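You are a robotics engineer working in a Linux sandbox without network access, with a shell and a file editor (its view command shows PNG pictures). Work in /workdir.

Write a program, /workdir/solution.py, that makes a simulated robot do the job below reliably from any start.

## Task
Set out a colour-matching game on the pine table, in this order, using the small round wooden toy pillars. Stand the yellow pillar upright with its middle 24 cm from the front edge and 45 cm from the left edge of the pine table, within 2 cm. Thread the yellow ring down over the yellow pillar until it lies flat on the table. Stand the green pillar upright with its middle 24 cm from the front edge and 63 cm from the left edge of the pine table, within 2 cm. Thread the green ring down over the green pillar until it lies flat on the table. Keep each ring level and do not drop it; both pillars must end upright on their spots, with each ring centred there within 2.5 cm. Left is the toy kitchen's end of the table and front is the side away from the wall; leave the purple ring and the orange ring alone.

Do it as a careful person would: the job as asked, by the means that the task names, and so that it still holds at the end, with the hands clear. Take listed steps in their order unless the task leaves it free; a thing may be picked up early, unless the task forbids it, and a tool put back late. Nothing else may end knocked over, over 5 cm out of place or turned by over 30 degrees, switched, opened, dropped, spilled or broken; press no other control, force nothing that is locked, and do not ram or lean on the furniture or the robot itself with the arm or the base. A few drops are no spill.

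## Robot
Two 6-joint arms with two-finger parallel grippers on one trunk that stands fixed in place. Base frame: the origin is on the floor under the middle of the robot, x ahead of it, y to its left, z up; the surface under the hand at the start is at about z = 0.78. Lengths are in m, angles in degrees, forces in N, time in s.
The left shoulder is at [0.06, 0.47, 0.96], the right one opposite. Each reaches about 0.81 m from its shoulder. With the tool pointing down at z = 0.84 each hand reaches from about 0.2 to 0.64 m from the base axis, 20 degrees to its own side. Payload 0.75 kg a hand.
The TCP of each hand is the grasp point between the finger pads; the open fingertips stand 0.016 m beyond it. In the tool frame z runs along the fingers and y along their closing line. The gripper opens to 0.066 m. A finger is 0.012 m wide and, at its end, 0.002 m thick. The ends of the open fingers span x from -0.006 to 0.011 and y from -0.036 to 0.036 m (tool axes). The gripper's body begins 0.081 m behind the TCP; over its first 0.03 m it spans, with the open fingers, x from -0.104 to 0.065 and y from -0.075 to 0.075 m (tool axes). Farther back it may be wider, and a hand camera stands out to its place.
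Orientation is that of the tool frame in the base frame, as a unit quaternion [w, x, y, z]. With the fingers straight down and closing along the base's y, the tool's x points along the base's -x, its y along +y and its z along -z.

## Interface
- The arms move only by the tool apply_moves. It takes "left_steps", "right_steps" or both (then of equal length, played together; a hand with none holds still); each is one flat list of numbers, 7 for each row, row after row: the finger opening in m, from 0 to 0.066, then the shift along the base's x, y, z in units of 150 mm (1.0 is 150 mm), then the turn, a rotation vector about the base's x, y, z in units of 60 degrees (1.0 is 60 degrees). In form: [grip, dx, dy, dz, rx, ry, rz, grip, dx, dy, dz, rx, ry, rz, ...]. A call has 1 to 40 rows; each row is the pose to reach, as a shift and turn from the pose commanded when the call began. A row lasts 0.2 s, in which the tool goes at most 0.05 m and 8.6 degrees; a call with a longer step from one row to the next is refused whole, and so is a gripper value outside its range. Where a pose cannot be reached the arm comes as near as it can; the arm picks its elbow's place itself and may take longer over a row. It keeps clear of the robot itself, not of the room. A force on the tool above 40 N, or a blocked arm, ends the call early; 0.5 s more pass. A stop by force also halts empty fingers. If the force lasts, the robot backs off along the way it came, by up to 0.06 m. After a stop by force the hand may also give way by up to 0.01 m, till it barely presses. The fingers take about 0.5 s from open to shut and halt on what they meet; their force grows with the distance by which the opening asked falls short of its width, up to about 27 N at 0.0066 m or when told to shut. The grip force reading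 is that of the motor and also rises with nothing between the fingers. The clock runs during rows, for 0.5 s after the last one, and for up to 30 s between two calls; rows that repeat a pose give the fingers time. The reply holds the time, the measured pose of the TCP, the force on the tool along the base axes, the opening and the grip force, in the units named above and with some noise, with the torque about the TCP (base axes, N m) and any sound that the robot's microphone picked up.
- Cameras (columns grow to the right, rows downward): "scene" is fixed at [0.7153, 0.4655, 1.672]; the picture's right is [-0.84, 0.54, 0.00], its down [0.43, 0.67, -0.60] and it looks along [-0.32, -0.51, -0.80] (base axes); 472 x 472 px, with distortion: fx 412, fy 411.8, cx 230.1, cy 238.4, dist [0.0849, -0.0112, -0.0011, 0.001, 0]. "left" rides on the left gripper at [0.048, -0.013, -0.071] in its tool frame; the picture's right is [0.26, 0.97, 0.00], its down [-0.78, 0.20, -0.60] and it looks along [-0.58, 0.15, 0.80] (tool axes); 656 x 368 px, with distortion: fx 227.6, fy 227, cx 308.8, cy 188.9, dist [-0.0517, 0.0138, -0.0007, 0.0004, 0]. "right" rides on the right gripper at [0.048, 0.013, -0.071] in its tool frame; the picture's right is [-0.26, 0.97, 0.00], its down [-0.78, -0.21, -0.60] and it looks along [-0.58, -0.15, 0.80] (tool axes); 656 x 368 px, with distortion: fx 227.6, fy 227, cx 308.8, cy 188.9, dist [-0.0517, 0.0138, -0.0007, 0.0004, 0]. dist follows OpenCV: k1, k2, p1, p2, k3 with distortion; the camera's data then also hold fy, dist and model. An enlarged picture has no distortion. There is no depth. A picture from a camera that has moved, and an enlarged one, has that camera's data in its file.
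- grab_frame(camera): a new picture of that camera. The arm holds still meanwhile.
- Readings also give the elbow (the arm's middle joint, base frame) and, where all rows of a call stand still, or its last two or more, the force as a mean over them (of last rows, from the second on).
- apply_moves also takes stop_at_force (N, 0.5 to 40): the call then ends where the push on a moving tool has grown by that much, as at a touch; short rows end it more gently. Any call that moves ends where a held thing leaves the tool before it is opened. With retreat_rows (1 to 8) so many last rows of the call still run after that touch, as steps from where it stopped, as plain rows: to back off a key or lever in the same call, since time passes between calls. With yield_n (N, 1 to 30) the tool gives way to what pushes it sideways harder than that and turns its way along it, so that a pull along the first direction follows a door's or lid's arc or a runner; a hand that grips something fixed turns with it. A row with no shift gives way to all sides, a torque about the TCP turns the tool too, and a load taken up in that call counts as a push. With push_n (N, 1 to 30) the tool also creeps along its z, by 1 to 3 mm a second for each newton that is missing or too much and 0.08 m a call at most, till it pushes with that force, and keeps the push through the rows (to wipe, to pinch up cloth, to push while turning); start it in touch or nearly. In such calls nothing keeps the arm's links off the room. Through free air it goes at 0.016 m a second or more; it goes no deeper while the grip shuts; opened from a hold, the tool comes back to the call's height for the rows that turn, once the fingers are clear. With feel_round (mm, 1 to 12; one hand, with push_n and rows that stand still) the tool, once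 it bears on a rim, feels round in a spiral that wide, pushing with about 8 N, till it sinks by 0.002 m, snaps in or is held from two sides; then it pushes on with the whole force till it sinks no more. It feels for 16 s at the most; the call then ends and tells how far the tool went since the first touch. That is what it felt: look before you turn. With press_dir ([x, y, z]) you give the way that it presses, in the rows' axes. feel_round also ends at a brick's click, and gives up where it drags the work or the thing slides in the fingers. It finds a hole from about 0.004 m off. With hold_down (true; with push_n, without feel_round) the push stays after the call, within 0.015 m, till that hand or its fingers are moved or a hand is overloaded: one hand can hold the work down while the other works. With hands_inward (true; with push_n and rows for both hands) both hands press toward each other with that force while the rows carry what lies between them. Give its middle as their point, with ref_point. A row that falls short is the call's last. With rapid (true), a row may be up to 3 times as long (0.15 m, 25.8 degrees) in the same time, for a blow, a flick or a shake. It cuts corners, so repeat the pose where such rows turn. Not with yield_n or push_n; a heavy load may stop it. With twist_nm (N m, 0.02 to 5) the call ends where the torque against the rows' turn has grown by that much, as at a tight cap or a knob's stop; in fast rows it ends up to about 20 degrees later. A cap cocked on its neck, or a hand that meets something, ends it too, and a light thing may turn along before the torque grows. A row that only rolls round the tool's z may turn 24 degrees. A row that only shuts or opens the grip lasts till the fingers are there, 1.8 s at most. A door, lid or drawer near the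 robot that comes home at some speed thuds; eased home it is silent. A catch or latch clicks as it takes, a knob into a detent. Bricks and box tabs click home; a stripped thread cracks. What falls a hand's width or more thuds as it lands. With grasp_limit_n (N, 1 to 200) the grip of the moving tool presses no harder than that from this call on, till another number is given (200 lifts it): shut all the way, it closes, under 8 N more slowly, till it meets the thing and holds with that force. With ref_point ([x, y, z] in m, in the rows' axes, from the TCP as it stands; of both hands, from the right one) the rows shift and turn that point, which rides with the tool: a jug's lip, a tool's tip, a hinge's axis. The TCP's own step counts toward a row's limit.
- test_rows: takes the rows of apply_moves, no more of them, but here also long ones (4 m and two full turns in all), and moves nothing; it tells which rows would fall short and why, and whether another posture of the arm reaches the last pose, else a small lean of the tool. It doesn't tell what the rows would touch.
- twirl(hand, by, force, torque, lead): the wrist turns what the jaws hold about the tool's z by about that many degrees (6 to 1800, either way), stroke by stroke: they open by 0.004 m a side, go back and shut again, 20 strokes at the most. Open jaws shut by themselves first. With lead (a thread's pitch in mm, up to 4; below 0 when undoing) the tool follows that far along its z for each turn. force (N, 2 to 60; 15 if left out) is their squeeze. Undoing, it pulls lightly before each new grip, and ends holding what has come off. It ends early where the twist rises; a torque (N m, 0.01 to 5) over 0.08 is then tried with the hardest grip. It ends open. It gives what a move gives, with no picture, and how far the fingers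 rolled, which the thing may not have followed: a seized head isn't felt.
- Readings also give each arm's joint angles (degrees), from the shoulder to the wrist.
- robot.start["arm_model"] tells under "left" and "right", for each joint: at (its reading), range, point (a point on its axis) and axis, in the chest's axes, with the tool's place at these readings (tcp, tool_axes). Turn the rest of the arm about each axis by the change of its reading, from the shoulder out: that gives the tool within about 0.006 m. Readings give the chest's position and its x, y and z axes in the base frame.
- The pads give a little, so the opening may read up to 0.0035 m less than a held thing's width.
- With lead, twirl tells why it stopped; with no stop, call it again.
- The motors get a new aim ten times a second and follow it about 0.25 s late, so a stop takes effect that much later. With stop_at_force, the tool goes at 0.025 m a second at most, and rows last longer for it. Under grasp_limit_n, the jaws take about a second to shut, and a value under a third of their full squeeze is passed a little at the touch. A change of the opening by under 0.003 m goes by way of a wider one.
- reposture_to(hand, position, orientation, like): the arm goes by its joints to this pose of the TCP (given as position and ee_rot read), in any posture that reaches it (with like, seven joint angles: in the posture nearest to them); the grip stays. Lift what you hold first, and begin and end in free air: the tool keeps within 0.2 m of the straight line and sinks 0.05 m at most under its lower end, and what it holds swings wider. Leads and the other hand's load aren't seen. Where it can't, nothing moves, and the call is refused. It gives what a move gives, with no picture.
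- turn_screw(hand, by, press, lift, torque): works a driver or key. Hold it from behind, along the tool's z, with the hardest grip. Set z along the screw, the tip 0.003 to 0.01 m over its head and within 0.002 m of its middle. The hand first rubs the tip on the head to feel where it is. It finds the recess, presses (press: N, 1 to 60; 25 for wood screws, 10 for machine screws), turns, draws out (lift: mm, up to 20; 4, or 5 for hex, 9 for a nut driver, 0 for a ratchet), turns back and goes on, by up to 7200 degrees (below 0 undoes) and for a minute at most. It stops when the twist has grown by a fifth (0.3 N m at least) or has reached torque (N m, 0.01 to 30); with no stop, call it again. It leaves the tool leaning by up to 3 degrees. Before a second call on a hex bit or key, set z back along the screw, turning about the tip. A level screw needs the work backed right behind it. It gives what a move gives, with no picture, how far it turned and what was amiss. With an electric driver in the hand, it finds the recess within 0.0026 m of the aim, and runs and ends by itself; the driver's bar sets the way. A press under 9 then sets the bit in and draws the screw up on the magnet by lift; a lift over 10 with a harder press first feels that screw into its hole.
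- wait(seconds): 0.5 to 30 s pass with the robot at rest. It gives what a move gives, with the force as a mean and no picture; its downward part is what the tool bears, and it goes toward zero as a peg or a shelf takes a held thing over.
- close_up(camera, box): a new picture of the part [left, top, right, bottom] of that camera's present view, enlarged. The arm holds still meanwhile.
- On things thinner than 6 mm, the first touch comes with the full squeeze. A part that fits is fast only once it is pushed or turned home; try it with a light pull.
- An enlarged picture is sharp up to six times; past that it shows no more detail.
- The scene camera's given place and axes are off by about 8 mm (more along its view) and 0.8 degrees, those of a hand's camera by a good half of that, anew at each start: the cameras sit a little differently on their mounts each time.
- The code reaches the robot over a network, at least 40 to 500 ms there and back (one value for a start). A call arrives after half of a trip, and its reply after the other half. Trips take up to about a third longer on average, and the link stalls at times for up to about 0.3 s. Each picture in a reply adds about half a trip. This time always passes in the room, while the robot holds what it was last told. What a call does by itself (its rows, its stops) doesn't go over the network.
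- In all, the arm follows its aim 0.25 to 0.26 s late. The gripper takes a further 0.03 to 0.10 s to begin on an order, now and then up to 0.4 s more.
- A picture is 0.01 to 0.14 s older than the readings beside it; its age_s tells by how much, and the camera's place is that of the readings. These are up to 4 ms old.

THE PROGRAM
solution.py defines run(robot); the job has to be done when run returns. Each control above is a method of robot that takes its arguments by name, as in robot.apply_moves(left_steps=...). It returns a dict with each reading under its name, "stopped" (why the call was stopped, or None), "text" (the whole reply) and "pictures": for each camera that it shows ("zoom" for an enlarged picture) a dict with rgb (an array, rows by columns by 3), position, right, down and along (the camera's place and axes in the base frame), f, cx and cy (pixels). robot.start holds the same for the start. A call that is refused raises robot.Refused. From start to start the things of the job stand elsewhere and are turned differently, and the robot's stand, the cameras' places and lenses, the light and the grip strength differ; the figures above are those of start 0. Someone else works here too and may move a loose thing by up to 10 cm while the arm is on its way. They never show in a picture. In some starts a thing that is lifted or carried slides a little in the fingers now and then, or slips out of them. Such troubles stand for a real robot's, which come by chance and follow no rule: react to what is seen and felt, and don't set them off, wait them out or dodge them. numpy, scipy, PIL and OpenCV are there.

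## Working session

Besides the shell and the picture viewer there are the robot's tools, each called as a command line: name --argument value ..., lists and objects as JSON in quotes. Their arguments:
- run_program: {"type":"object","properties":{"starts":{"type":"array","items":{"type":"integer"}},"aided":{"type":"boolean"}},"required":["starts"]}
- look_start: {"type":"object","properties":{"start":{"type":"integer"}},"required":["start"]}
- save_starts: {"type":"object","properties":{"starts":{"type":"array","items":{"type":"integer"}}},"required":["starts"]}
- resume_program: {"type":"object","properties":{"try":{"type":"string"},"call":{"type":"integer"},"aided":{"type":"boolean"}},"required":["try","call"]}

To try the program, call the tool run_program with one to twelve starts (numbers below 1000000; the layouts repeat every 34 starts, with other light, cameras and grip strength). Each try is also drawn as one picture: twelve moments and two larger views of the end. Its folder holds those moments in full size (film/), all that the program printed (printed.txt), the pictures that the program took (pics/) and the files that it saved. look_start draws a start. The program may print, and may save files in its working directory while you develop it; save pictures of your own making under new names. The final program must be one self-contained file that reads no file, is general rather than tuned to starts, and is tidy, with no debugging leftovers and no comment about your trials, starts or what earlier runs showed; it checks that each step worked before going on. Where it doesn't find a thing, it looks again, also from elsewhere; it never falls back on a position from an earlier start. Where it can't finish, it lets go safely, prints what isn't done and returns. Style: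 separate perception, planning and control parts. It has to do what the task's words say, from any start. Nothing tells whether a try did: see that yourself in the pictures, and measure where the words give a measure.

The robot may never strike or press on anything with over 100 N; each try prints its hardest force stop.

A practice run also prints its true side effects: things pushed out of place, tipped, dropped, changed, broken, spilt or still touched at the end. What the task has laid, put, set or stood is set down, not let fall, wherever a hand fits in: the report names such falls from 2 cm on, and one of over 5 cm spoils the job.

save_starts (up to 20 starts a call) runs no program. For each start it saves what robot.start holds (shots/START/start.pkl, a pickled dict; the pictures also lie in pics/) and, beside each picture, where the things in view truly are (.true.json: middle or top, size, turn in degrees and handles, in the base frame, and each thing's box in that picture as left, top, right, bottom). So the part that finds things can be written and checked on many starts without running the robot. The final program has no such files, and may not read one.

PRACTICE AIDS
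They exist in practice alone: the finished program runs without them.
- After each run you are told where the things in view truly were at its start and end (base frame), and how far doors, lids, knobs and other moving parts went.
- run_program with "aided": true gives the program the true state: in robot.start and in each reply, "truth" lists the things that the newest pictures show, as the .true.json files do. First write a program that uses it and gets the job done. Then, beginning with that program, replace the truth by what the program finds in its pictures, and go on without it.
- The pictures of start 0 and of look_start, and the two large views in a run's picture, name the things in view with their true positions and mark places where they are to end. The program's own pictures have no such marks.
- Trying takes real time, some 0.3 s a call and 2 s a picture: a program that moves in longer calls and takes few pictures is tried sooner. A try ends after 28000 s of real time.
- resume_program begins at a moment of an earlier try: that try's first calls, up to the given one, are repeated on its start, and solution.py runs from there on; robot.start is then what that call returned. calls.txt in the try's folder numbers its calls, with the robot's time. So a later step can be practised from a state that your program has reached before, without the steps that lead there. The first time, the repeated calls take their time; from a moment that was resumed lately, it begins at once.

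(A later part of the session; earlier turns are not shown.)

```bash
cd /workdir && cat src/p0_head.py src/p4_control.py
```

```text
"""Colour-matching game: stand two pillars on their spots and thread a ring over each.

The file has five parts: perception (pictures to poses), estimation (a Kalman filter over the
arms' unread joint errors, the table's corner and the toys), planning (grips and routes),
control (moves that allow for the joints' friction) and the job itself.
Lengths are in metres and angles in degrees. A hand's pose is that of the point between its
fingertips, with the tool's axes.
"""
from collections import Counter, namedtuple
from contextlib import suppress
from itertools import islice

import cv2
import numpy as np
from scipy.spatial.transform import Rotation

UP = np.array([0.0, 0.0, 1.0])
TABLE_Z = 0.78
FROM_FRONT = 0.24
FROM_LEFT = {"yellow": 0.45, "green": 0.63}
TIP = np.array([0.0, 0.0, 0.016])  # the fingertips' middle, seen from the TCP
OPEN = 0.066
BORE = 0.016  # radius of a ring's hole

Pose = namedtuple("Pose", "p R")
Place = namedtuple("Place", "centre axis")


class Setback(Exception):
    """A step did not work; the hands let go and the step is tried afresh."""


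class NoGrip(Setback):
    """No hand can take a toy from where it is to where it is wanted."""


class Stopped(Setback):
    """The robot has ended a move early."""


def norm(v):
    return np.linalg.norm(v, axis=-1)


def unit(v):
    return v / np.maximum(norm(v), 1e-12)[..., None]


def flat(v):
    return v * [1.0, 1.0, 0.0]


def turn(rotvec):
    return Rotation.from_rotvec(rotvec).as_matrix()


def rotvec_of(R):
    return Rotation.from_matrix(R).as_rotvec()


def angle(a, b):
    return np.degrees(np.arctan2(norm(np.cross(a, b)), a @ b))


def aligning(a, b):
    """The least rotation that takes direction a to direction b."""
    return turn(unit(np.cross(a, b)) * np.radians(angle(a, b)))


def heading(degrees):
    return np.array([np.cos(np.radians(degrees)), np.sin(np.radians(degrees)), 0.0])


def bearing(v):
    return np.degrees(np.arctan2(v[1], v[0]))


def nearest_rotation(columns):
    u, _, vt = np.linalg.svd(np.array(columns, float).T)
    return u @ vt


# ---------------------------------------------------------------------------------------------
# Control
# ---------------------------------------------------------------------------------------------

class Arm:
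    """One arm with its hand and camera.

    Friction lets each joint trail its aim by a dead band. Moves aim that much beyond the goal,
    and the middle and the width of each band are learned from where the joints come to rest.
    """

    STIFFNESS = np.array([250.0, 150.0, 400.0, 50.0, 80.0, 50.0])  # N m per radian
    BAND_BY_LEVER = np.array([0.0, 1.06, 0.0, 0.0, 0.0, 0.0])
    SAG_BY_LEVER = np.array([0.0, 1.79, 1.5, 0.0, 0.0, 0.0])
    LEARNING = np.array([0.2, 0.45, 0.45, 0.2, 0.3, 0.1])

    def __init__(self, robot, side, world):
        self.robot, self.side, self.world = robot, side, world
        self.chain = world.chains[side]
        self.band = np.array([0.11, 0.33, 0.4, 0.05, 0.12, 0.08])
        self.sag = np.array([0.0, -0.06, -0.32, 0.0, 0.0, 0.0])
        self.opening = OPEN
        self.press = np.zeros(3)  # the force that the fingertips are to exert
        self.q = np.array(robot.start[f"{side}_joint angles"], float)[Chain.JOINTS]
        self.read(robot.start)
        self.command = self.chain.tcp(self.q)
        picture = robot.start["pictures"][side]
        eye = pose_of(picture)
        self.given_mount = Pose((eye.p - self.command.p) @ self.command.R, self.command.R.T @ eye.R)
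        self.mount, self.calibrated = self.given_mount, False
        self.lens = View(picture, self.mount)

    def note(self, tcp, rough):
        """Take in a reading of the TCP, which is finer than that of the joints."""
        fine = self.chain.solve(tcp, rough)
        before, self.q = self.q, rough if fine is None else fine
        self.world.arm_moved(self.side, np.abs(self.q - before).max())

    def read(self, reply):
        R = Rotation.from_quat(np.roll(reply[f"{self.side}_ee_rot"], -1)).as_matrix()
        self.note(Pose(np.array(reply[f"{self.side}_position"]), R),
                  np.array(reply[f"{self.side}_joint angles"], float)[Chain.JOINTS])
        self.width = reply[f"{self.side}_width"]

    def halted(self):
        """After a stop the robot commands the pose that the joints have sagged from."""
        lead, band = self.aim(self.q, 0) - self.q, self.aim(self.q, 1) - self.aim(self.q, 0)
        self.command = self.chain.tcp(self.q + lead - np.clip(lead, -band, band))
        self.anchor()

    def anchor(self):
        """Command a pose outright, so that the pose that rows start from is known."""
        aim = self.aim(self.q, 0)
        command = self.chain.tcp(aim)
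        orientation = np.roll(Rotation.from_matrix(command.R).as_quat(), 1)
        with suppress(self.robot.Refused):
            self.read(self.robot.reposture_to(hand=self.side, position=command.p.tolist(),
                                              orientation=orientation.tolist(),
                                              like=np.insert(aim, 2, 0).tolist()))
            self.command = command

    @property
    def pose(self):
        tcp = self.world.tcp(self.side, self.q)
        return shifted(tcp, tcp.R @ TIP)

    def camera(self, x=None):
        tcp = self.world.tcp(self.side, self.q, x)
        return Pose(tcp.p + tcp.R @ self.mount.p, tcp.R @ self.mount.R)

    def looks_at(self, point):
        """Whether a point is in the camera's view, and near enough to be measured."""
        self.lens.pose = self.camera()
        return self.lens.shows(self.lens.project(point)) and norm(point - self.lens.pose.p) < 0.55

    def box_round(self, points, margin):
        """The part of the camera's view that holds the points and a margin, or None."""
        self.lens.pose = self.camera()
        pixels, size = self.lens.project(points), np.array(self.lens.rgb.shape[1::-1])
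        pad = margin / self.lens.pixel_size(points.mean(0))
        low, high = np.maximum(pixels.min(0) - pad, 0), np.minimum(pixels.max(0) + pad, size)
        if (high - low).min() < 20:
            return None
        spare = np.maximum(size[1] / 2 - (high - low), 0) / 2
        return [int(v) for v in np.r_[np.maximum(low - spare, 0), np.minimum(high + spare, size)]]

    def view(self, box=None):
        """A new picture, enlarged if a box is given. It also tells where the arm has crept to."""
        if box:
            picture = self.robot.close_up(camera=self.side, box=box)["pictures"]["zoom"]
        else:
            picture = self.robot.grab_frame(camera=self.side)["pictures"][self.side]
        eye = pose_of(picture)
        R = eye.R @ self.given_mount.R.T
        self.note(Pose(eye.p - R @ self.given_mount.p, R), self.q)
        return View(picture, self.camera())

    def is_clear(self, points):
        """Which points the camera sees past the front of the fingertips."""
        rays = (points - self.camera().p) @ self.pose.R
        return self.mount.p[0] + rays[..., 0] / np.maximum(rays[..., 2], 1e-6) * (
            TIP[2] - self.mount.p[2]) > 0.008

    def calibrate(self):
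        """Find where the camera sits on the hand, from a picture of the fingertips."""
        corners = Fingers(self.width).edges()[0][[0, 11, 36, 47]]
        view = self.view(self.box_round(self.pose.p + corners @ self.pose.R.T, 0.024))
        view.pose = self.given_mount
        mount = fit_camera_mount(view, self.width)
        self.mount, self.calibrated = mount or self.given_mount, mount is not None

    def aim(self, q, directions):
        """The aims that bring joints which move in these directions to rest at q."""
        levers = self.chain.levers(q)
        return (q + directions * (self.band + self.BAND_BY_LEVER * np.abs(levers))
                - self.sag - self.SAG_BY_LEVER * levers
                + np.degrees(self.chain.torques(q, self.press) / self.STIFFNESS))

    def joints_for(self, pose, near):
        errors = self.world.joint_errors(self.side)
        q = self.chain.solve(shifted(pose, -pose.R @ TIP), near + errors)
        if q is None:
            raise Setback(f"the {self.side} arm cannot reach")
        return q - errors

    def aims(self, path):
        """The joint aims that take the hand through the poses, and each joint's last direction.

        The first aims only take up the dead bands, so that all joints then start together.
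        """
        q, stations, directions = self.q, [self.q], [np.zeros(6)]
        for pose in path:
            q = self.joints_for(pose, q)
            moves = np.abs(q - stations[-1]) > 0.04
            directions.append(np.where(moves, np.sign(q - stations[-1]), directions[-1]))
            stations.append(np.where(moves, q, stations[-1]))
        for i in reversed(range(len(path))):
            directions[i] = np.where(directions[i], directions[i], directions[i + 1])
        aims = [self.aim(*step) for step in zip(stations, directions)]
        return aims[:1] + aims + aims[-1:] * 2, directions[-1]

    def rows(self, aims):
        """The rows that send the joints to these aims, and the pose that they leave commanded."""
        poses = [self.chain.tcp(aim) for aim in aims]
        rows = [np.r_[self.opening, (pose.p - self.command.p) / 0.15,
                      np.degrees(rotvec_of(pose.R @ self.command.R.T)) / 60] for pose in poses]
        return [float(v) for v in np.ravel(rows)], poses[-1]

    def learn(self, before, goal, directions):
        error = self.q - self.joints_for(goal, self.q)
        told = (directions != 0) & (((self.q - before) * directions > 0.08) | (error * directions < 0))
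        error = np.clip(error, -1, 1) * told * self.LEARNING
        self.sag += 0.67 * error
        self.band = np.maximum(0.03, self.band - 0.33 * error * directions)


class Load:
    """A toy in one hand or between two, and how it sits there."""

    def __init__(self, toy, grips, place):
        self.toy, self.grips, self.arms = toy, grips, list(grips)
        self.note(place)
        self.first_spacing, self.first_frame, self.first_hold = self.spacing(), self.frame(), self.hold
        self.attitudes = {arm: arm.pose.R for arm in self.arms}

    def spacing(self):
        return norm(self.arms[0].pose.p - self.arms[-1].pose.p)

    def is_held(self):
        return (self.spacing() > self.first_spacing - 0.012
                and all(arm.width > grip.widths[0] / 2 for arm, grip in self.grips.items()))

    def frame(self):
        """The pose of the hand, or of the middle between the two hands."""
        if len(self.arms) == 1:
            return self.arms[0].pose
        a, b = (arm.pose for arm in self.arms)
        across, closing = unit(a.p - b.p), unit(a.R[:, 1] - b.R[:, 1])
        return Pose((a.p + b.p) / 2, nearest_rotation([across, closing, np.cross(across, closing)]))

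    def note(self, place):
        frame = self.frame()
        self.hold = Place((place.centre - frame.p) @ frame.R, place.axis @ frame.R)

    @property
    def place(self):
        frame = self.frame()
        return Place(frame.p + frame.R @ self.hold.centre, frame.R @ self.hold.axis)

    def swung(self, degrees):
        """The toy's place if it has turned so far about the fingers' closing line."""
        frame, (centre, axis) = self.frame(), self.place
        R = turn(frame.R[:, 1] * np.radians(degrees))
        return Place(frame.p + R @ (centre - frame.p), R @ axis)

    @property
    def lift(self):
        """How far the toy is above where it would rest."""
        centre, axis = self.place
        return centre[2] - self.toy.resting_height(axis) - TABLE_Z

    @property
    def has_crept(self):
        """Whether the toy has slid or swung too far in the fingers since it was taken."""
        (centre, axis), first = self.hold, self.first_hold
        return abs(centre @ axis - first.centre @ first.axis) > 0.009 or angle(axis, first.axis) > 16

    @property
    def headroom(self):
        return min(headroom(arm.pose, arm.width) for arm in self.arms)

    def poses_for(self, centre, upright=True):
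        """The hands' poses that put the toy's middle here."""
        now = self.place
        R = aligning(now.axis, UP) if upright else np.eye(3)
        attitudes = {arm: R @ arm.pose.R for arm in self.arms}
        if len(self.arms) == 2:  # a ring pivots on the fingertips, so the hands keep their lean and only roll
            frame = R @ self.frame().R
            roll = turn(frame[:, 0] * (rotvec_of(frame @ self.first_frame.R.T) @ frame[:, 0]))
            attitudes = {arm: roll @ self.attitudes[arm] for arm in self.arms}
        return {arm: Pose(centre + R @ (arm.pose.p - now.centre), attitudes[arm]) for arm in self.arms}


class Rig:
    """Plays moves on one arm or on both together."""

    def __init__(self, robot, world):
        self.robot = robot
        self.arms = {side: Arm(robot, side, world) for side in world.chains}
        self.load = None

    def read(self, reply):
        for arm in self.arms.values():
            arm.read(reply)

    def play(self, aims):
        rows = {arm: arm.rows(aims[arm]) for arm in aims}
        try:
            reply = self.robot.apply_moves(**{f"{arm.side}_steps": rows[arm][0] for arm in rows})
        except self.robot.Refused as refusal:
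            raise Setback(f"a move was refused ({refusal})") from refusal
        self.read(reply)
        for arm in aims:
            arm.command = rows[arm][1]
        if reply["stopped"]:
            for arm in self.arms.values():
                arm.halted()
            raise Stopped(f"a move was cut short ({reply['stopped']})")

    def move(self, routes, step=0.03, learn=True):
        """Take each arm through its list of poses; the lists are equally long.

        Only moves through free air are fit to learn from.
        """
        paths = {arm: [arm.pose] for arm in routes}
        for goals in zip(*routes.values()):
            legs = [(path[-1], goal) for path, goal in zip(paths.values(), goals)]
            count = max(int(max(norm(b.p - a.p) / step, norm(rotvec_of(b.R @ a.R.T)) / 0.09)) + 1
                        for a, b in legs)
            for path, (a, b) in zip(paths.values(), legs):
                path += [between(a, b, (i + 1) / count) for i in range(count)]
        aims, directions, before = {}, {}, {arm: arm.q for arm in routes}
        for arm, path in paths.items():
            aims[arm], directions[arm] = arm.aims(path[1:])
        for first in range(0, len(aims[arm]), 40):
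            self.play({arm: aims[arm][first:first + 40] for arm in aims})
        # How far pressing hands get toward each other is up to the thing between them.
        closer = np.mean([(arm.pose.p - path[-1].p) @ unit(arm.press) for arm, path in paths.items()])
        for arm, path in paths.items() if learn else ():
            arm.learn(before[arm], shifted(path[-1], closer * unit(arm.press)), directions[arm])

    def settle(self, goals, tolerance):
        """Move to the poses and correct until the hands are within the tolerance."""
        for _ in range(3):
            self.move({arm: [goal] for arm, goal in goals.items()}, 0.015)
            goals = {arm: goal for arm, goal in goals.items() if miss(arm.pose, goal) > tolerance}
            if not goals:
                break

    def travel(self, goals):
        """Move empty hands to the poses, above everything on the table."""
        self.move({arm: [backed_off(arm.pose), backed_off(goal), goal] for arm, goal in goals.items()}, 0.035)

    def move_load(self, routes, step, learn=True):
        """Move the hands that hold the toy.

        Between two hands, the squeeze and the joints' friction can add up to a force stop. The
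        hands then squeeze less, and the caller goes on from where they are.
        """
        try:
            self.move(routes, step, learn)
        except Stopped:
            force = norm(self.load.arms[0].press)
            if force < 5:
                raise
            self.squeeze(force - 2)

    def shift_load(self, spot, lift, step=0.01, upright=True, learn=True):
        """Bring the held toy over a spot, so far above where it would rest, or as low as the hands get."""
        height = self.load.toy.resting_height(UP if upright else self.load.place.axis)
        goals = self.load.poses_for(flat(spot) + UP * (TABLE_Z + height + lift), upright)
        rise = max(0, -min(headroom(goal, arm.width) for arm, goal in goals.items()))
        self.move_load({arm: [shifted(goal, UP * rise)] for arm, goal in goals.items()}, step, learn)

    def squeeze(self, force):
        """Let both hands press toward each other with this force from now on."""
        left, right = self.arms.values()
        left.press = force * unit(flat(right.pose.p - left.pose.p))
        right.press = -left.press
        self.move({arm: [arm.pose] for arm in (left, right)}, learn=False)

    def fingers(self, arm, opening, **options):
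        """Open or shut a hand while its arm holds still."""
        arm.opening = opening
        self.read(self.robot.apply_moves(**{f"{arm.side}_steps": [opening] + [0.0] * 6}, **options))

    def pause(self):
        self.read(self.robot.wait(seconds=0.5))
```

```bash
cd /workdir && cat src/p5_job.py
```

```text
# ---------------------------------------------------------------------------------------------
# Looking
# ---------------------------------------------------------------------------------------------

class Scout:
    """Points the hands' cameras and feeds what they show into the world."""

    # Where the left and the right camera look from: (x, left y, right y, the hand's lean).
    LOOKOUTS = [(0.245, 0.42, -0.15, -8), (0.27, 0.36, -0.11, 2), (0.31, 0.30, -0.15, 12),
                (0.24, 0.47, -0.28, -3), (0.245, 0.30, -0.10, -8), (0.33, 0.46, -0.25, 6)]

    def __init__(self, toys, world, planner, rig):
        self.toys, self.world, self.planner, self.rig = toys, world, planner, rig
        self.lookouts = list(self.LOOKOUTS)  # the one that last served comes first
        self.may_lie = set()  # pillars that may have fallen over

    def covers(self, toy, place, eye):
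        """The fingers and the other toys that hide part of a toy at this place."""
        others = [(other, self.world.place(other)) for other in self.world.axis]
        others += [(Fingers(arm.width), arm.pose) for arm in self.rig.arms.values()]
        others += [(self.rig.load.toy, self.rig.load.place)] if self.rig.load else []
        outline = toy.outline(place.centre[None], place.axis, eye)[0][0]
        return [(other, at) for other, at in others if other is not toy and other.hides(at, outline, eye, 0.002).any()]

    def is_plausible(self, toy, found):
        """Whether a toy found in a new place is within the play area, and is not a part of another."""
        for other in self.world.axis.keys() - {toy}:
            distance = norm(flat(self.world.place(other).centre - found.centre))
            if other.colour == toy.colour and 0.01 < distance < other.radius + toy.radius - 0.006:
                return False
        return found.centre[0] < 0.66

    def close_view(self, arm, *places):
        points = [toy.outline(at.centre[None], at.axis, arm.camera().p)[0][0] for toy, at in places]
        return arm.view(arm.box_round(np.concatenate(points), 0.012))

    def sight(self, view, toy, place):
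        return find_toy(view, toy, [place], NEAR, self.covers(toy, place, view.pose.p))

    def recognise(self, arm, view, toy, may_have_moved=False):
        """Measure a toy in a view; True if it is on the table where it was."""
        view.pose = arm.camera()
        found = toy in self.world.axis and self.sight(view, toy, self.world.place(toy))
        return bool(found) and self.world.see_toy(arm.camera, toy, found, may_have_moved and is_sure(found))

    def recognise_all(self, arm, view):
        return {toy for toy in self.toys if self.recognise(arm, view, toy)}

    def confirm(self, arm, toy):
        """Measure a toy in an enlarged picture; True if it is about where it was."""
        return (toy in self.world.axis and arm.looks_at(self.world.place(toy).centre)
                and self.recognise(arm, self.close_view(arm, (toy, self.world.place(toy))), toy, True))

    def search(self, arm, view, toy):
        """Look for a toy all over a view; True if it is found and an enlarged picture bears that out."""
        view.pose = arm.camera()
        middle = flat(view.pose.p) + heading(0) * 0.1
        for axes in ([UP], [heading(yaw) for yaw in range(0, 180, 15) if toy in self.may_lie]):
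            found = find_toy(view, toy, [Place(middle + UP * (TABLE_Z + toy.resting_height(axis)), axis)
                                         for axis in axes], 0.36)
            if found and self.is_plausible(toy, found):
                place = Place(found.centre, found.axis)
                found = self.sight(self.close_view(arm, (toy, place)), toy, place)
                if found and is_sure(found) and self.world.see_toy(arm.camera, toy, found, True):
                    return True
        return False

    def inspect(self, arms, toy):
        """Measure a toy closely, and search for it if it has gone."""
        if not (any([self.confirm(arm, toy) for arm in arms])
                or any(self.search(arm, arm.view(), toy) for arm in arms)):
            raise Setback(f"the {toy.name} is not where it was")

    def measure_table(self, arm, view, lean):
        for name, wanted in (("front", lean < 0), ("left", arm.side == "left")):
            view.pose, (_, outward) = arm.camera(), self.world.table()
            origin = flat(view.pose.p) + UP * TABLE_Z + outward[name] * 0.08 * (name == "left")
            points = find_table_edge(view, origin, outward[name], arm.is_clear) if wanted else None
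            if points is not None:
                self.world.see_edge(arm.camera, name, points)
        view.pose = arm.camera()
        self.planner.map_clutter(view, arm.is_clear)

    def survey(self, least=1):
        """Look over the table from above, from several places if need be, for its edges and the toys."""
        missing, arms = set(self.toys), self.rig.arms.values()
        for count, (x, left, right, lean) in enumerate(self.lookouts, 1):
            goals = {}
            for arm, y, back in zip(arms, (left, right), (165, 195)):
                R = leaning(lean, heading(back))
                goals[arm] = Pose(np.array([x, y, TABLE_Z + 0.39]) + R @ (TIP - arm.mount.p), R)
                arm.opening = OPEN
            self.rig.travel(goals)
            for arm in arms:
                if not arm.calibrated:
                    arm.calibrate()
            views = {arm: arm.view() for arm in arms if arm.calibrated}
            for arm, view in views.items():
                missing -= self.recognise_all(arm, view)
            for toy in filter(missing.__contains__, self.toys):
                if (any(self.confirm(arm, toy) for arm in views)
                        or any(self.search(arm, view, toy) for arm, view in views.items())):
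                    missing.remove(toy)
                    for arm, view in views.items():
                        self.recognise(arm, view, toy)
            for arm, view in views.items():
                self.measure_table(arm, view, lean)
            if count >= least and not missing and len(views) == 2 and min(self.world.edge_votes.values()) >= 2:
                self.lookouts.insert(0, self.lookouts.pop(count - 1))
                return
        for toy in missing:
            self.world.forget(toy)

    def sight_load(self, view):
        """The held toy in a view: where it was, or else swung on the fingertips or left on the table."""
        load, fits = self.rig.load, []
        guesses = [load.swung(swing) for swing in (0, 12, -12, 24, -24)]
        guesses.append(Place(load.place.centre - UP * load.lift, load.place.axis))
        for guess in guesses:
            covers = self.covers(load.toy, guess, view.pose.p)
            fits += filter(None, [find_toy(view, load.toy, [guess], 0.009, covers, loose=True)])
            if fits and fits[-1].sharp > 0.55:
                break
        return max((fit for fit in fits if fit.sharp > 0.36), key=lambda fit: fit.sharp, default=None)

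    def check_load(self, target=None):
        """Measure how the held toy sits, and with it the toy that it is going to; True if both are seen."""
        load, seen, covariance, target_seen = self.rig.load, [], 0, target is None
        if not load.is_held():
            raise Setback(f"the {load.toy.name} has slipped out")
        for arm in load.arms:
            view = self.close_view(arm, (load.toy, load.place),
                                   *([(target, self.world.place(target))] if target else []))
            found = self.sight_load(view)
            if found:
                seen.append(self.world.anchored(arm.camera, found))
                covariance = covariance + found.covariance
                load.note(found)
            if len(seen) == 2:
                self.world.see_twice(*seen, covariance)
            target_seen |= bool(target) and self.recognise(arm, view, target, True)
        if seen:
            centre, axis = np.split(np.mean([located(self.world.x) for located in seen], 0), 2)
            load.note(Place(centre, unit(axis)))
        return bool(seen) and target_seen


# ---------------------------------------------------------------------------------------------
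# The job
# ---------------------------------------------------------------------------------------------

class Job:
    MIDDLE = np.array([0.33, 0.0, TABLE_Z])  # where both hands reach well

    def __init__(self, robot):
        self.pillars = {colour: Toy(colour, "pillar", 0.01475, 0.06) for colour in FROM_LEFT}
        self.rings = {"yellow": Toy("yellow", "ring", 0.0348, 0.026),
                      "green": Toy("green", "ring", 0.0487, 0.026)}
        self.toys = [*self.rings.values(), *self.pillars.values()]
        self.world = World({side: Chain(robot.start, side) for side in ("left", "right")}, self.toys)
        self.planner = Planner(self.world)
        self.rig = Rig(robot, self.world)
        self.arms = self.rig.arms
        self.scout = Scout(self.toys, self.world, self.planner, self.rig)

    # Taking and leaving

    @staticmethod
    def rest_pose(arm):
        return Pose(np.array([0.30, 0.85 * arm.chain.shoulder[1], TABLE_Z + 0.22]), leaning(0, heading(180)))

    def line_up(self, toy, plan):
        """Bring open hands to a toy, looking again at each stage; return their options.

        plan gives one option for each hand that is to hold the toy.
        """
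        planned = None
        for _ in range(10):
            centre = self.world.place(toy).centre
            if planned is None or norm(centre - planned) > 0.012:
                options, planned = {self.arms[option.side]: option for option in plan()}, centre
                if not options:
                    raise NoGrip(f"no hand can move the {toy.name}")
                heights = [2 * (centre[2] - TABLE_Z) + 0.015, 0.0]
                for arm, option in options.items():
                    arm.opening = option.grip.opening
                self.rig.travel({arm: backed_off(options[arm].pose) if arm in options else self.rest_pose(arm)
                                 for arm in self.arms.values()})
                if not any([toy in self.scout.recognise_all(arm, arm.view()) for arm in options]):
                    self.scout.inspect(options, toy)
                continue
            goals = {arm: shifted(option.pose, centre - planned) for arm, option in options.items()}
            if max(miss(arm.pose, goal) for arm, goal in goals.items()) < 0.0018:
                return options
            height = heights.pop(0) if heights else 0.0
            self.rig.settle({arm: backed_off(goal, height) for arm, goal in goals.items()},
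                            0.003 if height else 0.0013)
            self.scout.inspect(options, toy)
        raise Setback(f"could not line up with the {toy.name}")

    def take(self, toy, plan):
        grips = {arm: option.grip for arm, option in self.line_up(toy, plan).items()}
        (arm, grip), (centre, axis) = next(iter(grips.items())), self.world.place(toy)
        if grip.nudge:
            self.rig.move({arm: [shifted(arm.pose, -unit(flat(arm.pose.R[:, 0])) * grip.nudge)] for arm in grips},
                          0.004, learn=False)
        self.world.forget(toy)
        place = Place(centre, axis * -np.sign(axis @ arm.pose.R[:, 2]))
        self.rig.load = Load(toy, grips, place)
        if len(grips) == 2:
            for force in (5, 8.5):
                self.rig.squeeze(force)
        else:
            for force in (6, 22):
                self.rig.fingers(arm, 0.0, grasp_limit_n=force)
        self.rig.load = Load(toy, grips, place)
        if not grip.widths[0] < arm.width < grip.widths[1]:
            raise Setback(f"the fingers have no good hold on the {toy.name}")
        self.rig.shift_load(self.rig.load.place.centre, LOW_LIFT, 0.006, upright=False)
        self.check_hold()

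    def check_hold(self):
        load = self.rig.load
        if not (self.scout.check_load() or self.scout.check_load()):
            raise Setback(f"the {load.toy.name} is not seen in the hand")
        if load.has_crept:
            raise Setback(f"the {load.toy.name} has crept in the fingers")

    def carry(self, spot, last_lift=LOW_LIFT, short=0.0):
        """Take the held toy upright to a spot, or to just short of it, no higher than need be."""
        load = self.rig.load
        toy, rise = load.toy, UP * (TABLE_Z + load.toy.half)
        start, end, hands = flat(load.place.centre) + rise, flat(spot) + rise, load.poses_for(np.zeros(3))
        turned = dict(hands)
        if len(hands) == 1:
            (arm, grip), = load.grips.items()
            option = self.planner.best_yaw(arm.side, grip._replace(pose=hands[arm]), end, toy, lift=last_lift)
            if option is None:
                raise Setback(f"there is no room to set the {toy.name} down")
            turned[arm] = shifted(option.pose, -end)
        end = end + unit(start - end) * min(short, norm(start - end))
        routes = {arm: [shifted(hands[arm], start), shifted(turned[arm], end)] for arm in hands}
        lift = self.planner.carrying_height(toy, start, end, [(arm.width, *routes[arm]) for arm in hands])
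        self.rig.move_load({arm: [shifted(pose, UP * lift) for pose in routes[arm]] for arm in hands},
                           0.02 / len(hands))

    def lower(self, spot, upright=True):
        """Lower the held toy on a spot by steps, till it rests or the fingertips are at the table."""
        load, blocked = self.rig.load, 0
        for _ in range(12):
            before = load.lift
            lift = max(0.005, before - 0.016) if before > 0.009 else -0.003
            self.rig.shift_load(spot, lift, 0.004, upright, learn=lift > 0.006 and not blocked)
            if load.lift < 0.001 or load.headroom < 0.002:
                return
            if lift > 0:
                self.scout.check_load()
            blocked += load.lift > min(before - 0.002, lift + 0.009)
            if blocked > (lift > 0):
                break
        if load.lift > 0.005:
            raise Setback(f"the {load.toy.name} does not come down")

    def release(self):
        """Let go of the toy where it is, and draw the hands back."""
        load, self.rig.load = self.rig.load, None
        axis = load.place.axis
        self.world.put(load.toy, load.place._replace(axis=UP if abs(axis[2]) > 0.7 else unit(flat(axis))))
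        if len(load.arms) == 2:
            self.rig.squeeze(0)
        else:
            self.rig.fingers(load.arms[0], load.grips[load.arms[0]].opening)
        for share in (0.4, 1.0):
            self.rig.move({arm: [between(arm.pose, backed_off(arm.pose), share)] for arm in load.arms}, 0.02)
        return load.arms

    def move_toy(self, toy, spot):
        """Take a toy in one hand and stand it on a spot; spot() gives the newest estimate of that."""
        self.take(toy, lambda: self.planner.pick(toy, plain_grips(toy, self.world.axis[toy]), spot()))
        self.carry(spot())
        self.rig.shift_load(spot(), max(0.01, self.rig.load.lift - 0.004))
        self.lower(spot())
        self.scout.inspect(self.release(), toy)

    def move_aside(self, toy, near):
        """Move a toy to a free spot, clear of where the pillars are to stand; False if it cannot be."""
        avoid = [(self.world.spot(colour), toy.radius + 0.07) for colour in FROM_LEFT]
        avoid.append((self.world.place(toy).centre, 0.04))
        for spot in islice(self.planner.free_spots(toy, flat(near) + UP * TABLE_Z, avoid), 8):
            if self.planner.pick(toy, plain_grips(toy, self.world.axis[toy]), spot):
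                self.move_toy(toy, lambda: spot)
                return True
        return False

    def make_way(self, toy):
        """Bring a toy that no hand can deliver to where both reach, or else move its neighbour off."""
        centre = self.world.place(toy).centre
        neighbours = [other for other in self.world.axis
                      if other is not toy and self.distance(other, centre) < 0.1 and not self.is_done(other.colour)]
        if not (self.move_aside(toy, self.MIDDLE) or any(self.move_aside(other, centre) for other in neighbours)):
            raise Setback(f"no hand can get at the {toy.name}")

    # Threading

    def stage(self, ring, pillar):
        """Bring a ring that is too wide for one hand next to its pillar, where two hands can take it."""
        beside = self.world.place(pillar).centre - heading(0) * (ring.radius + pillar.radius + 0.025)
        for spot in islice(self.planner.free_spots(ring, flat(beside) + UP * TABLE_Z), 8):
            if (self.planner.two_handed(ring, pillar, spot + UP * ring.half)
                    and self.planner.pick(ring, plain_grips(ring, UP), spot)):
                return self.move_toy(ring, lambda: spot)
        raise NoGrip(f"there is no room for both hands at the {ring.name}")

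    def start_onto(self, pillar):
        """Hover with the held ring over a pillar, and dip it until the pillar is in its hole.

        The hole is hardly wider than the arm is precise. So the dips are shallow, and a ring that
        meets the pillar's top is lifted and aimed afresh. Where it met the top also tells by how
        much the cameras misjudge the distance along their line of sight.
        """
        load, top = self.rig.load, 2 * pillar.half
        self.rig.shift_load(load.place.centre, HIGH_LIFT)
        self.check_hold()
        gap, unseen, hovers, depth, misjudged = 0.012, 0, 0, 0.0, np.zeros(3)
        for _ in range(70):
            self.rig.shift_load(self.world.place(pillar).centre + misjudged, top + gap + misjudged[2],
                                0.012 if gap > 0.01 else 0.003, learn=gap > 0)
            unseen = 0 if self.scout.check_load(pillar if gap > 0 else None) else unseen + 1
            if unseen > 3 or not self.stands(pillar.colour):
                raise Setback(f"the {load.toy.name} is not seen over its pillar")
            centre, axis = load.place
            off, tilt = self.distance(pillar, centre - axis * load.toy.half - misjudged), angle(axis, UP)
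            before, depth = depth, top - load.lift + misjudged[2]
            if depth > 0.005 and off < 0.003 and tilt < 9:
                return
            hovers = hovers + 1 if gap > 0 else 0
            if hovers:
                if load.has_crept or hovers > 12:
                    raise Setback(f"the {load.toy.name} cannot be aimed as it sits in the fingers")
                is_aimed = not unseen and off < 0.0006 + 0.0003 * hovers and depth > -0.008 and tilt < 3.5
                gap = -0.0035 if is_aimed else 0.004
            elif depth > max(0.001, before + 0.0015):
                gap = -depth - 0.005 if off < 0.002 and tilt < 9 else 0.004
            else:
                sight = sum(unit(centre - arm.camera().p) for arm in load.arms)
                misjudged += 0.7 * np.clip(depth - 0.0005, -0.002, 0.002) * sight / -sight[2]
                gap = 0.004
        raise Setback(f"the {load.toy.name} would not go over its pillar")

    def thread(self, colour):
        ring, pillar = self.rings[colour], self.pillars[colour]
        spot = flat(self.world.place(pillar).centre) + UP * TABLE_Z

        def one_handed():
            return self.planner.pick(ring, [chord_grip(ring, lean) for lean in (7, 12)], spot, HIGH_LIFT)

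        def two_handed():
            return self.planner.two_handed(ring, pillar, self.world.place(ring).centre)

        is_wide = 2 * ring.radius > OPEN + 0.01
        if is_wide and (self.distance(ring, spot) > 0.13 or not two_handed()):
            self.stage(ring, pillar)
        self.take(ring, two_handed if is_wide else one_handed)
        self.carry(spot, HIGH_LIFT, short=ring.radius + pillar.radius + 0.025)
        self.start_onto(pillar)
        self.lower(self.world.place(pillar).centre)
        arms = self.release()
        if not all([any([self.scout.confirm(arm, toy) for arm in arms]) for toy in (ring, pillar)]):
            raise Setback(f"the {ring.name} is not seen round its pillar")

    def slide_pair(self, colour):
        """Draw a pillar to its spot, and with it the ring that lies round it."""
        ring, pillar, spot = self.rings[colour], self.pillars[colour], self.world.spot(colour)
        grips = [waist_grip(pillar, lean, 0.01) for lean in (10, 20)]
        self.take(pillar, lambda: self.planner.pick(pillar, grips, self.world.place(pillar).centre - UP * pillar.half))
        self.world.put(ring, Place(spot, UP))
        self.rig.shift_load(spot, 0.01, 0.006, learn=False)
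        self.lower(spot)
        self.scout.inspect(self.release(), pillar)

    # Keeping track

    def distance(self, toy, point):
        return norm(flat(self.world.place(toy).centre - point))

    def stands(self, colour, tolerance=0.012):
        pillar = self.pillars[colour]
        return (pillar in self.world.axis and self.world.axis[pillar][2] > 0.7
                and self.distance(pillar, self.world.spot(colour)) < tolerance)

    def is_threaded(self, colour):
        ring, pillar = self.rings[colour], self.pillars[colour]
        return (ring in self.world.axis and pillar in self.world.axis
                and self.distance(ring, self.world.place(pillar).centre) < 0.02)

    def is_done(self, colour):
        return self.is_threaded(colour) and self.stands(colour, 0.016)

    def blocker(self, colour):
        """A toy that has to be moved before this colour's pillar and ring can go on their spot."""
        ring, pillar = self.rings[colour], self.pillars[colour]
        for toy in self.world.axis.keys() - {pillar}:
            room = toy.radius + (pillar.radius + 0.004 if toy is ring else ring.radius + 0.012)
            if self.distance(toy, self.world.spot(colour)) < room:
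                return toy
        return None

    def advance(self, colour):
        """Do the next thing that this colour needs."""
        ring, pillar = self.rings[colour], self.pillars[colour]
        stands, blocker = self.stands(colour), self.blocker(colour)
        toy = ring if stands else pillar
        if toy not in self.world.axis:
            raise Setback(f"the {toy.name} is not found")
        try:
            if self.is_threaded(colour):
                self.slide_pair(colour)
            elif blocker:
                toy = blocker
                if not self.move_aside(toy, self.world.place(toy).centre):
                    raise NoGrip(f"the {toy.name} is in the way")
            elif stands:
                self.thread(colour)
            else:
                self.move_toy(pillar, lambda: self.world.spot(colour))
        except NoGrip:
            self.make_way(toy)

    def set_down_nearby(self):
        """Set the held toy down: where it is if there is room, or else on a free spot near by."""
        load = self.rig.load
        toy, here = load.toy, flat(load.place.centre) + UP * TABLE_Z
        is_engaged = any(self.distance(other, here) < 0.005 and load.lift < 2 * other.half - 0.003
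                         for other in self.world.axis)
        if is_engaged or load.lift < 0.02 or clearance(here[None], self.planner.toys(toy)) > toy.radius + 0.004:
            with suppress(Setback):
                return self.lower(here, upright=load.place.axis[2] > 0.7)
        for spot in islice(self.planner.free_spots(toy, here - heading(0) * 0.05, [(here, 0.04)]), 3):
            if not load.is_held():
                return
            with suppress(Setback):
                for point in (load.place.centre, spot):
                    self.rig.shift_load(point, HIGH_LIFT, upright=False)
                return self.lower(spot, upright=load.place.axis[2] > 0.7)

    def let_go(self):
        """After a setback: set down what is still held, and lift the open hands clear."""
        self.rig.pause()
        self.scout.may_lie = set(self.pillars.values())
        with suppress(Setback):
            if self.rig.load and self.rig.load.is_held():
                self.set_down_nearby()
        with suppress(Setback):
            if self.rig.load:
                self.release()
        with suppress(Setback):
            self.rig.move({arm: [backed_off(arm.pose)] for arm in self.arms.values()}, 0.02, learn=False)

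    def attempt(self, lookouts):
        """Survey the table and do what is left, in the order of the steps; True if nothing was."""
        for arm in self.arms.values():
            arm.anchor()
        self.scout.survey(lookouts)
        if min(self.world.edge_votes.values()) == 0:
            raise Setback("the table's edges are not found")
        for steps in range(12):
            colour = next((colour for colour in FROM_LEFT if not self.is_done(colour)), None)
            if colour is None:
                return steps == 0
            self.advance(colour)
        return False

    def run(self):
        setbacks = Counter()
        for count in range(14):
            try:
                if self.attempt(1 if count else 3):
                    break
            except Setback as setback:
                print(f"Setback: {setback}.")
                self.let_go()
                setbacks[str(setback)] += 1
                if max(setbacks.values()) > 3:
                    break
        with suppress(Setback):
            self.rig.travel({arm: self.rest_pose(arm) for arm in self.arms.values()})
        for colour in FROM_LEFT:
            if not self.stands(colour, 0.016):
                print(f"Not done: the {colour} pillar is not seen upright on its spot.")
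            if not self.is_threaded(colour):
                print(f"Not done: the {colour} ring is not seen lying round its pillar.")


def run(robot):
    Job(robot).run()
```

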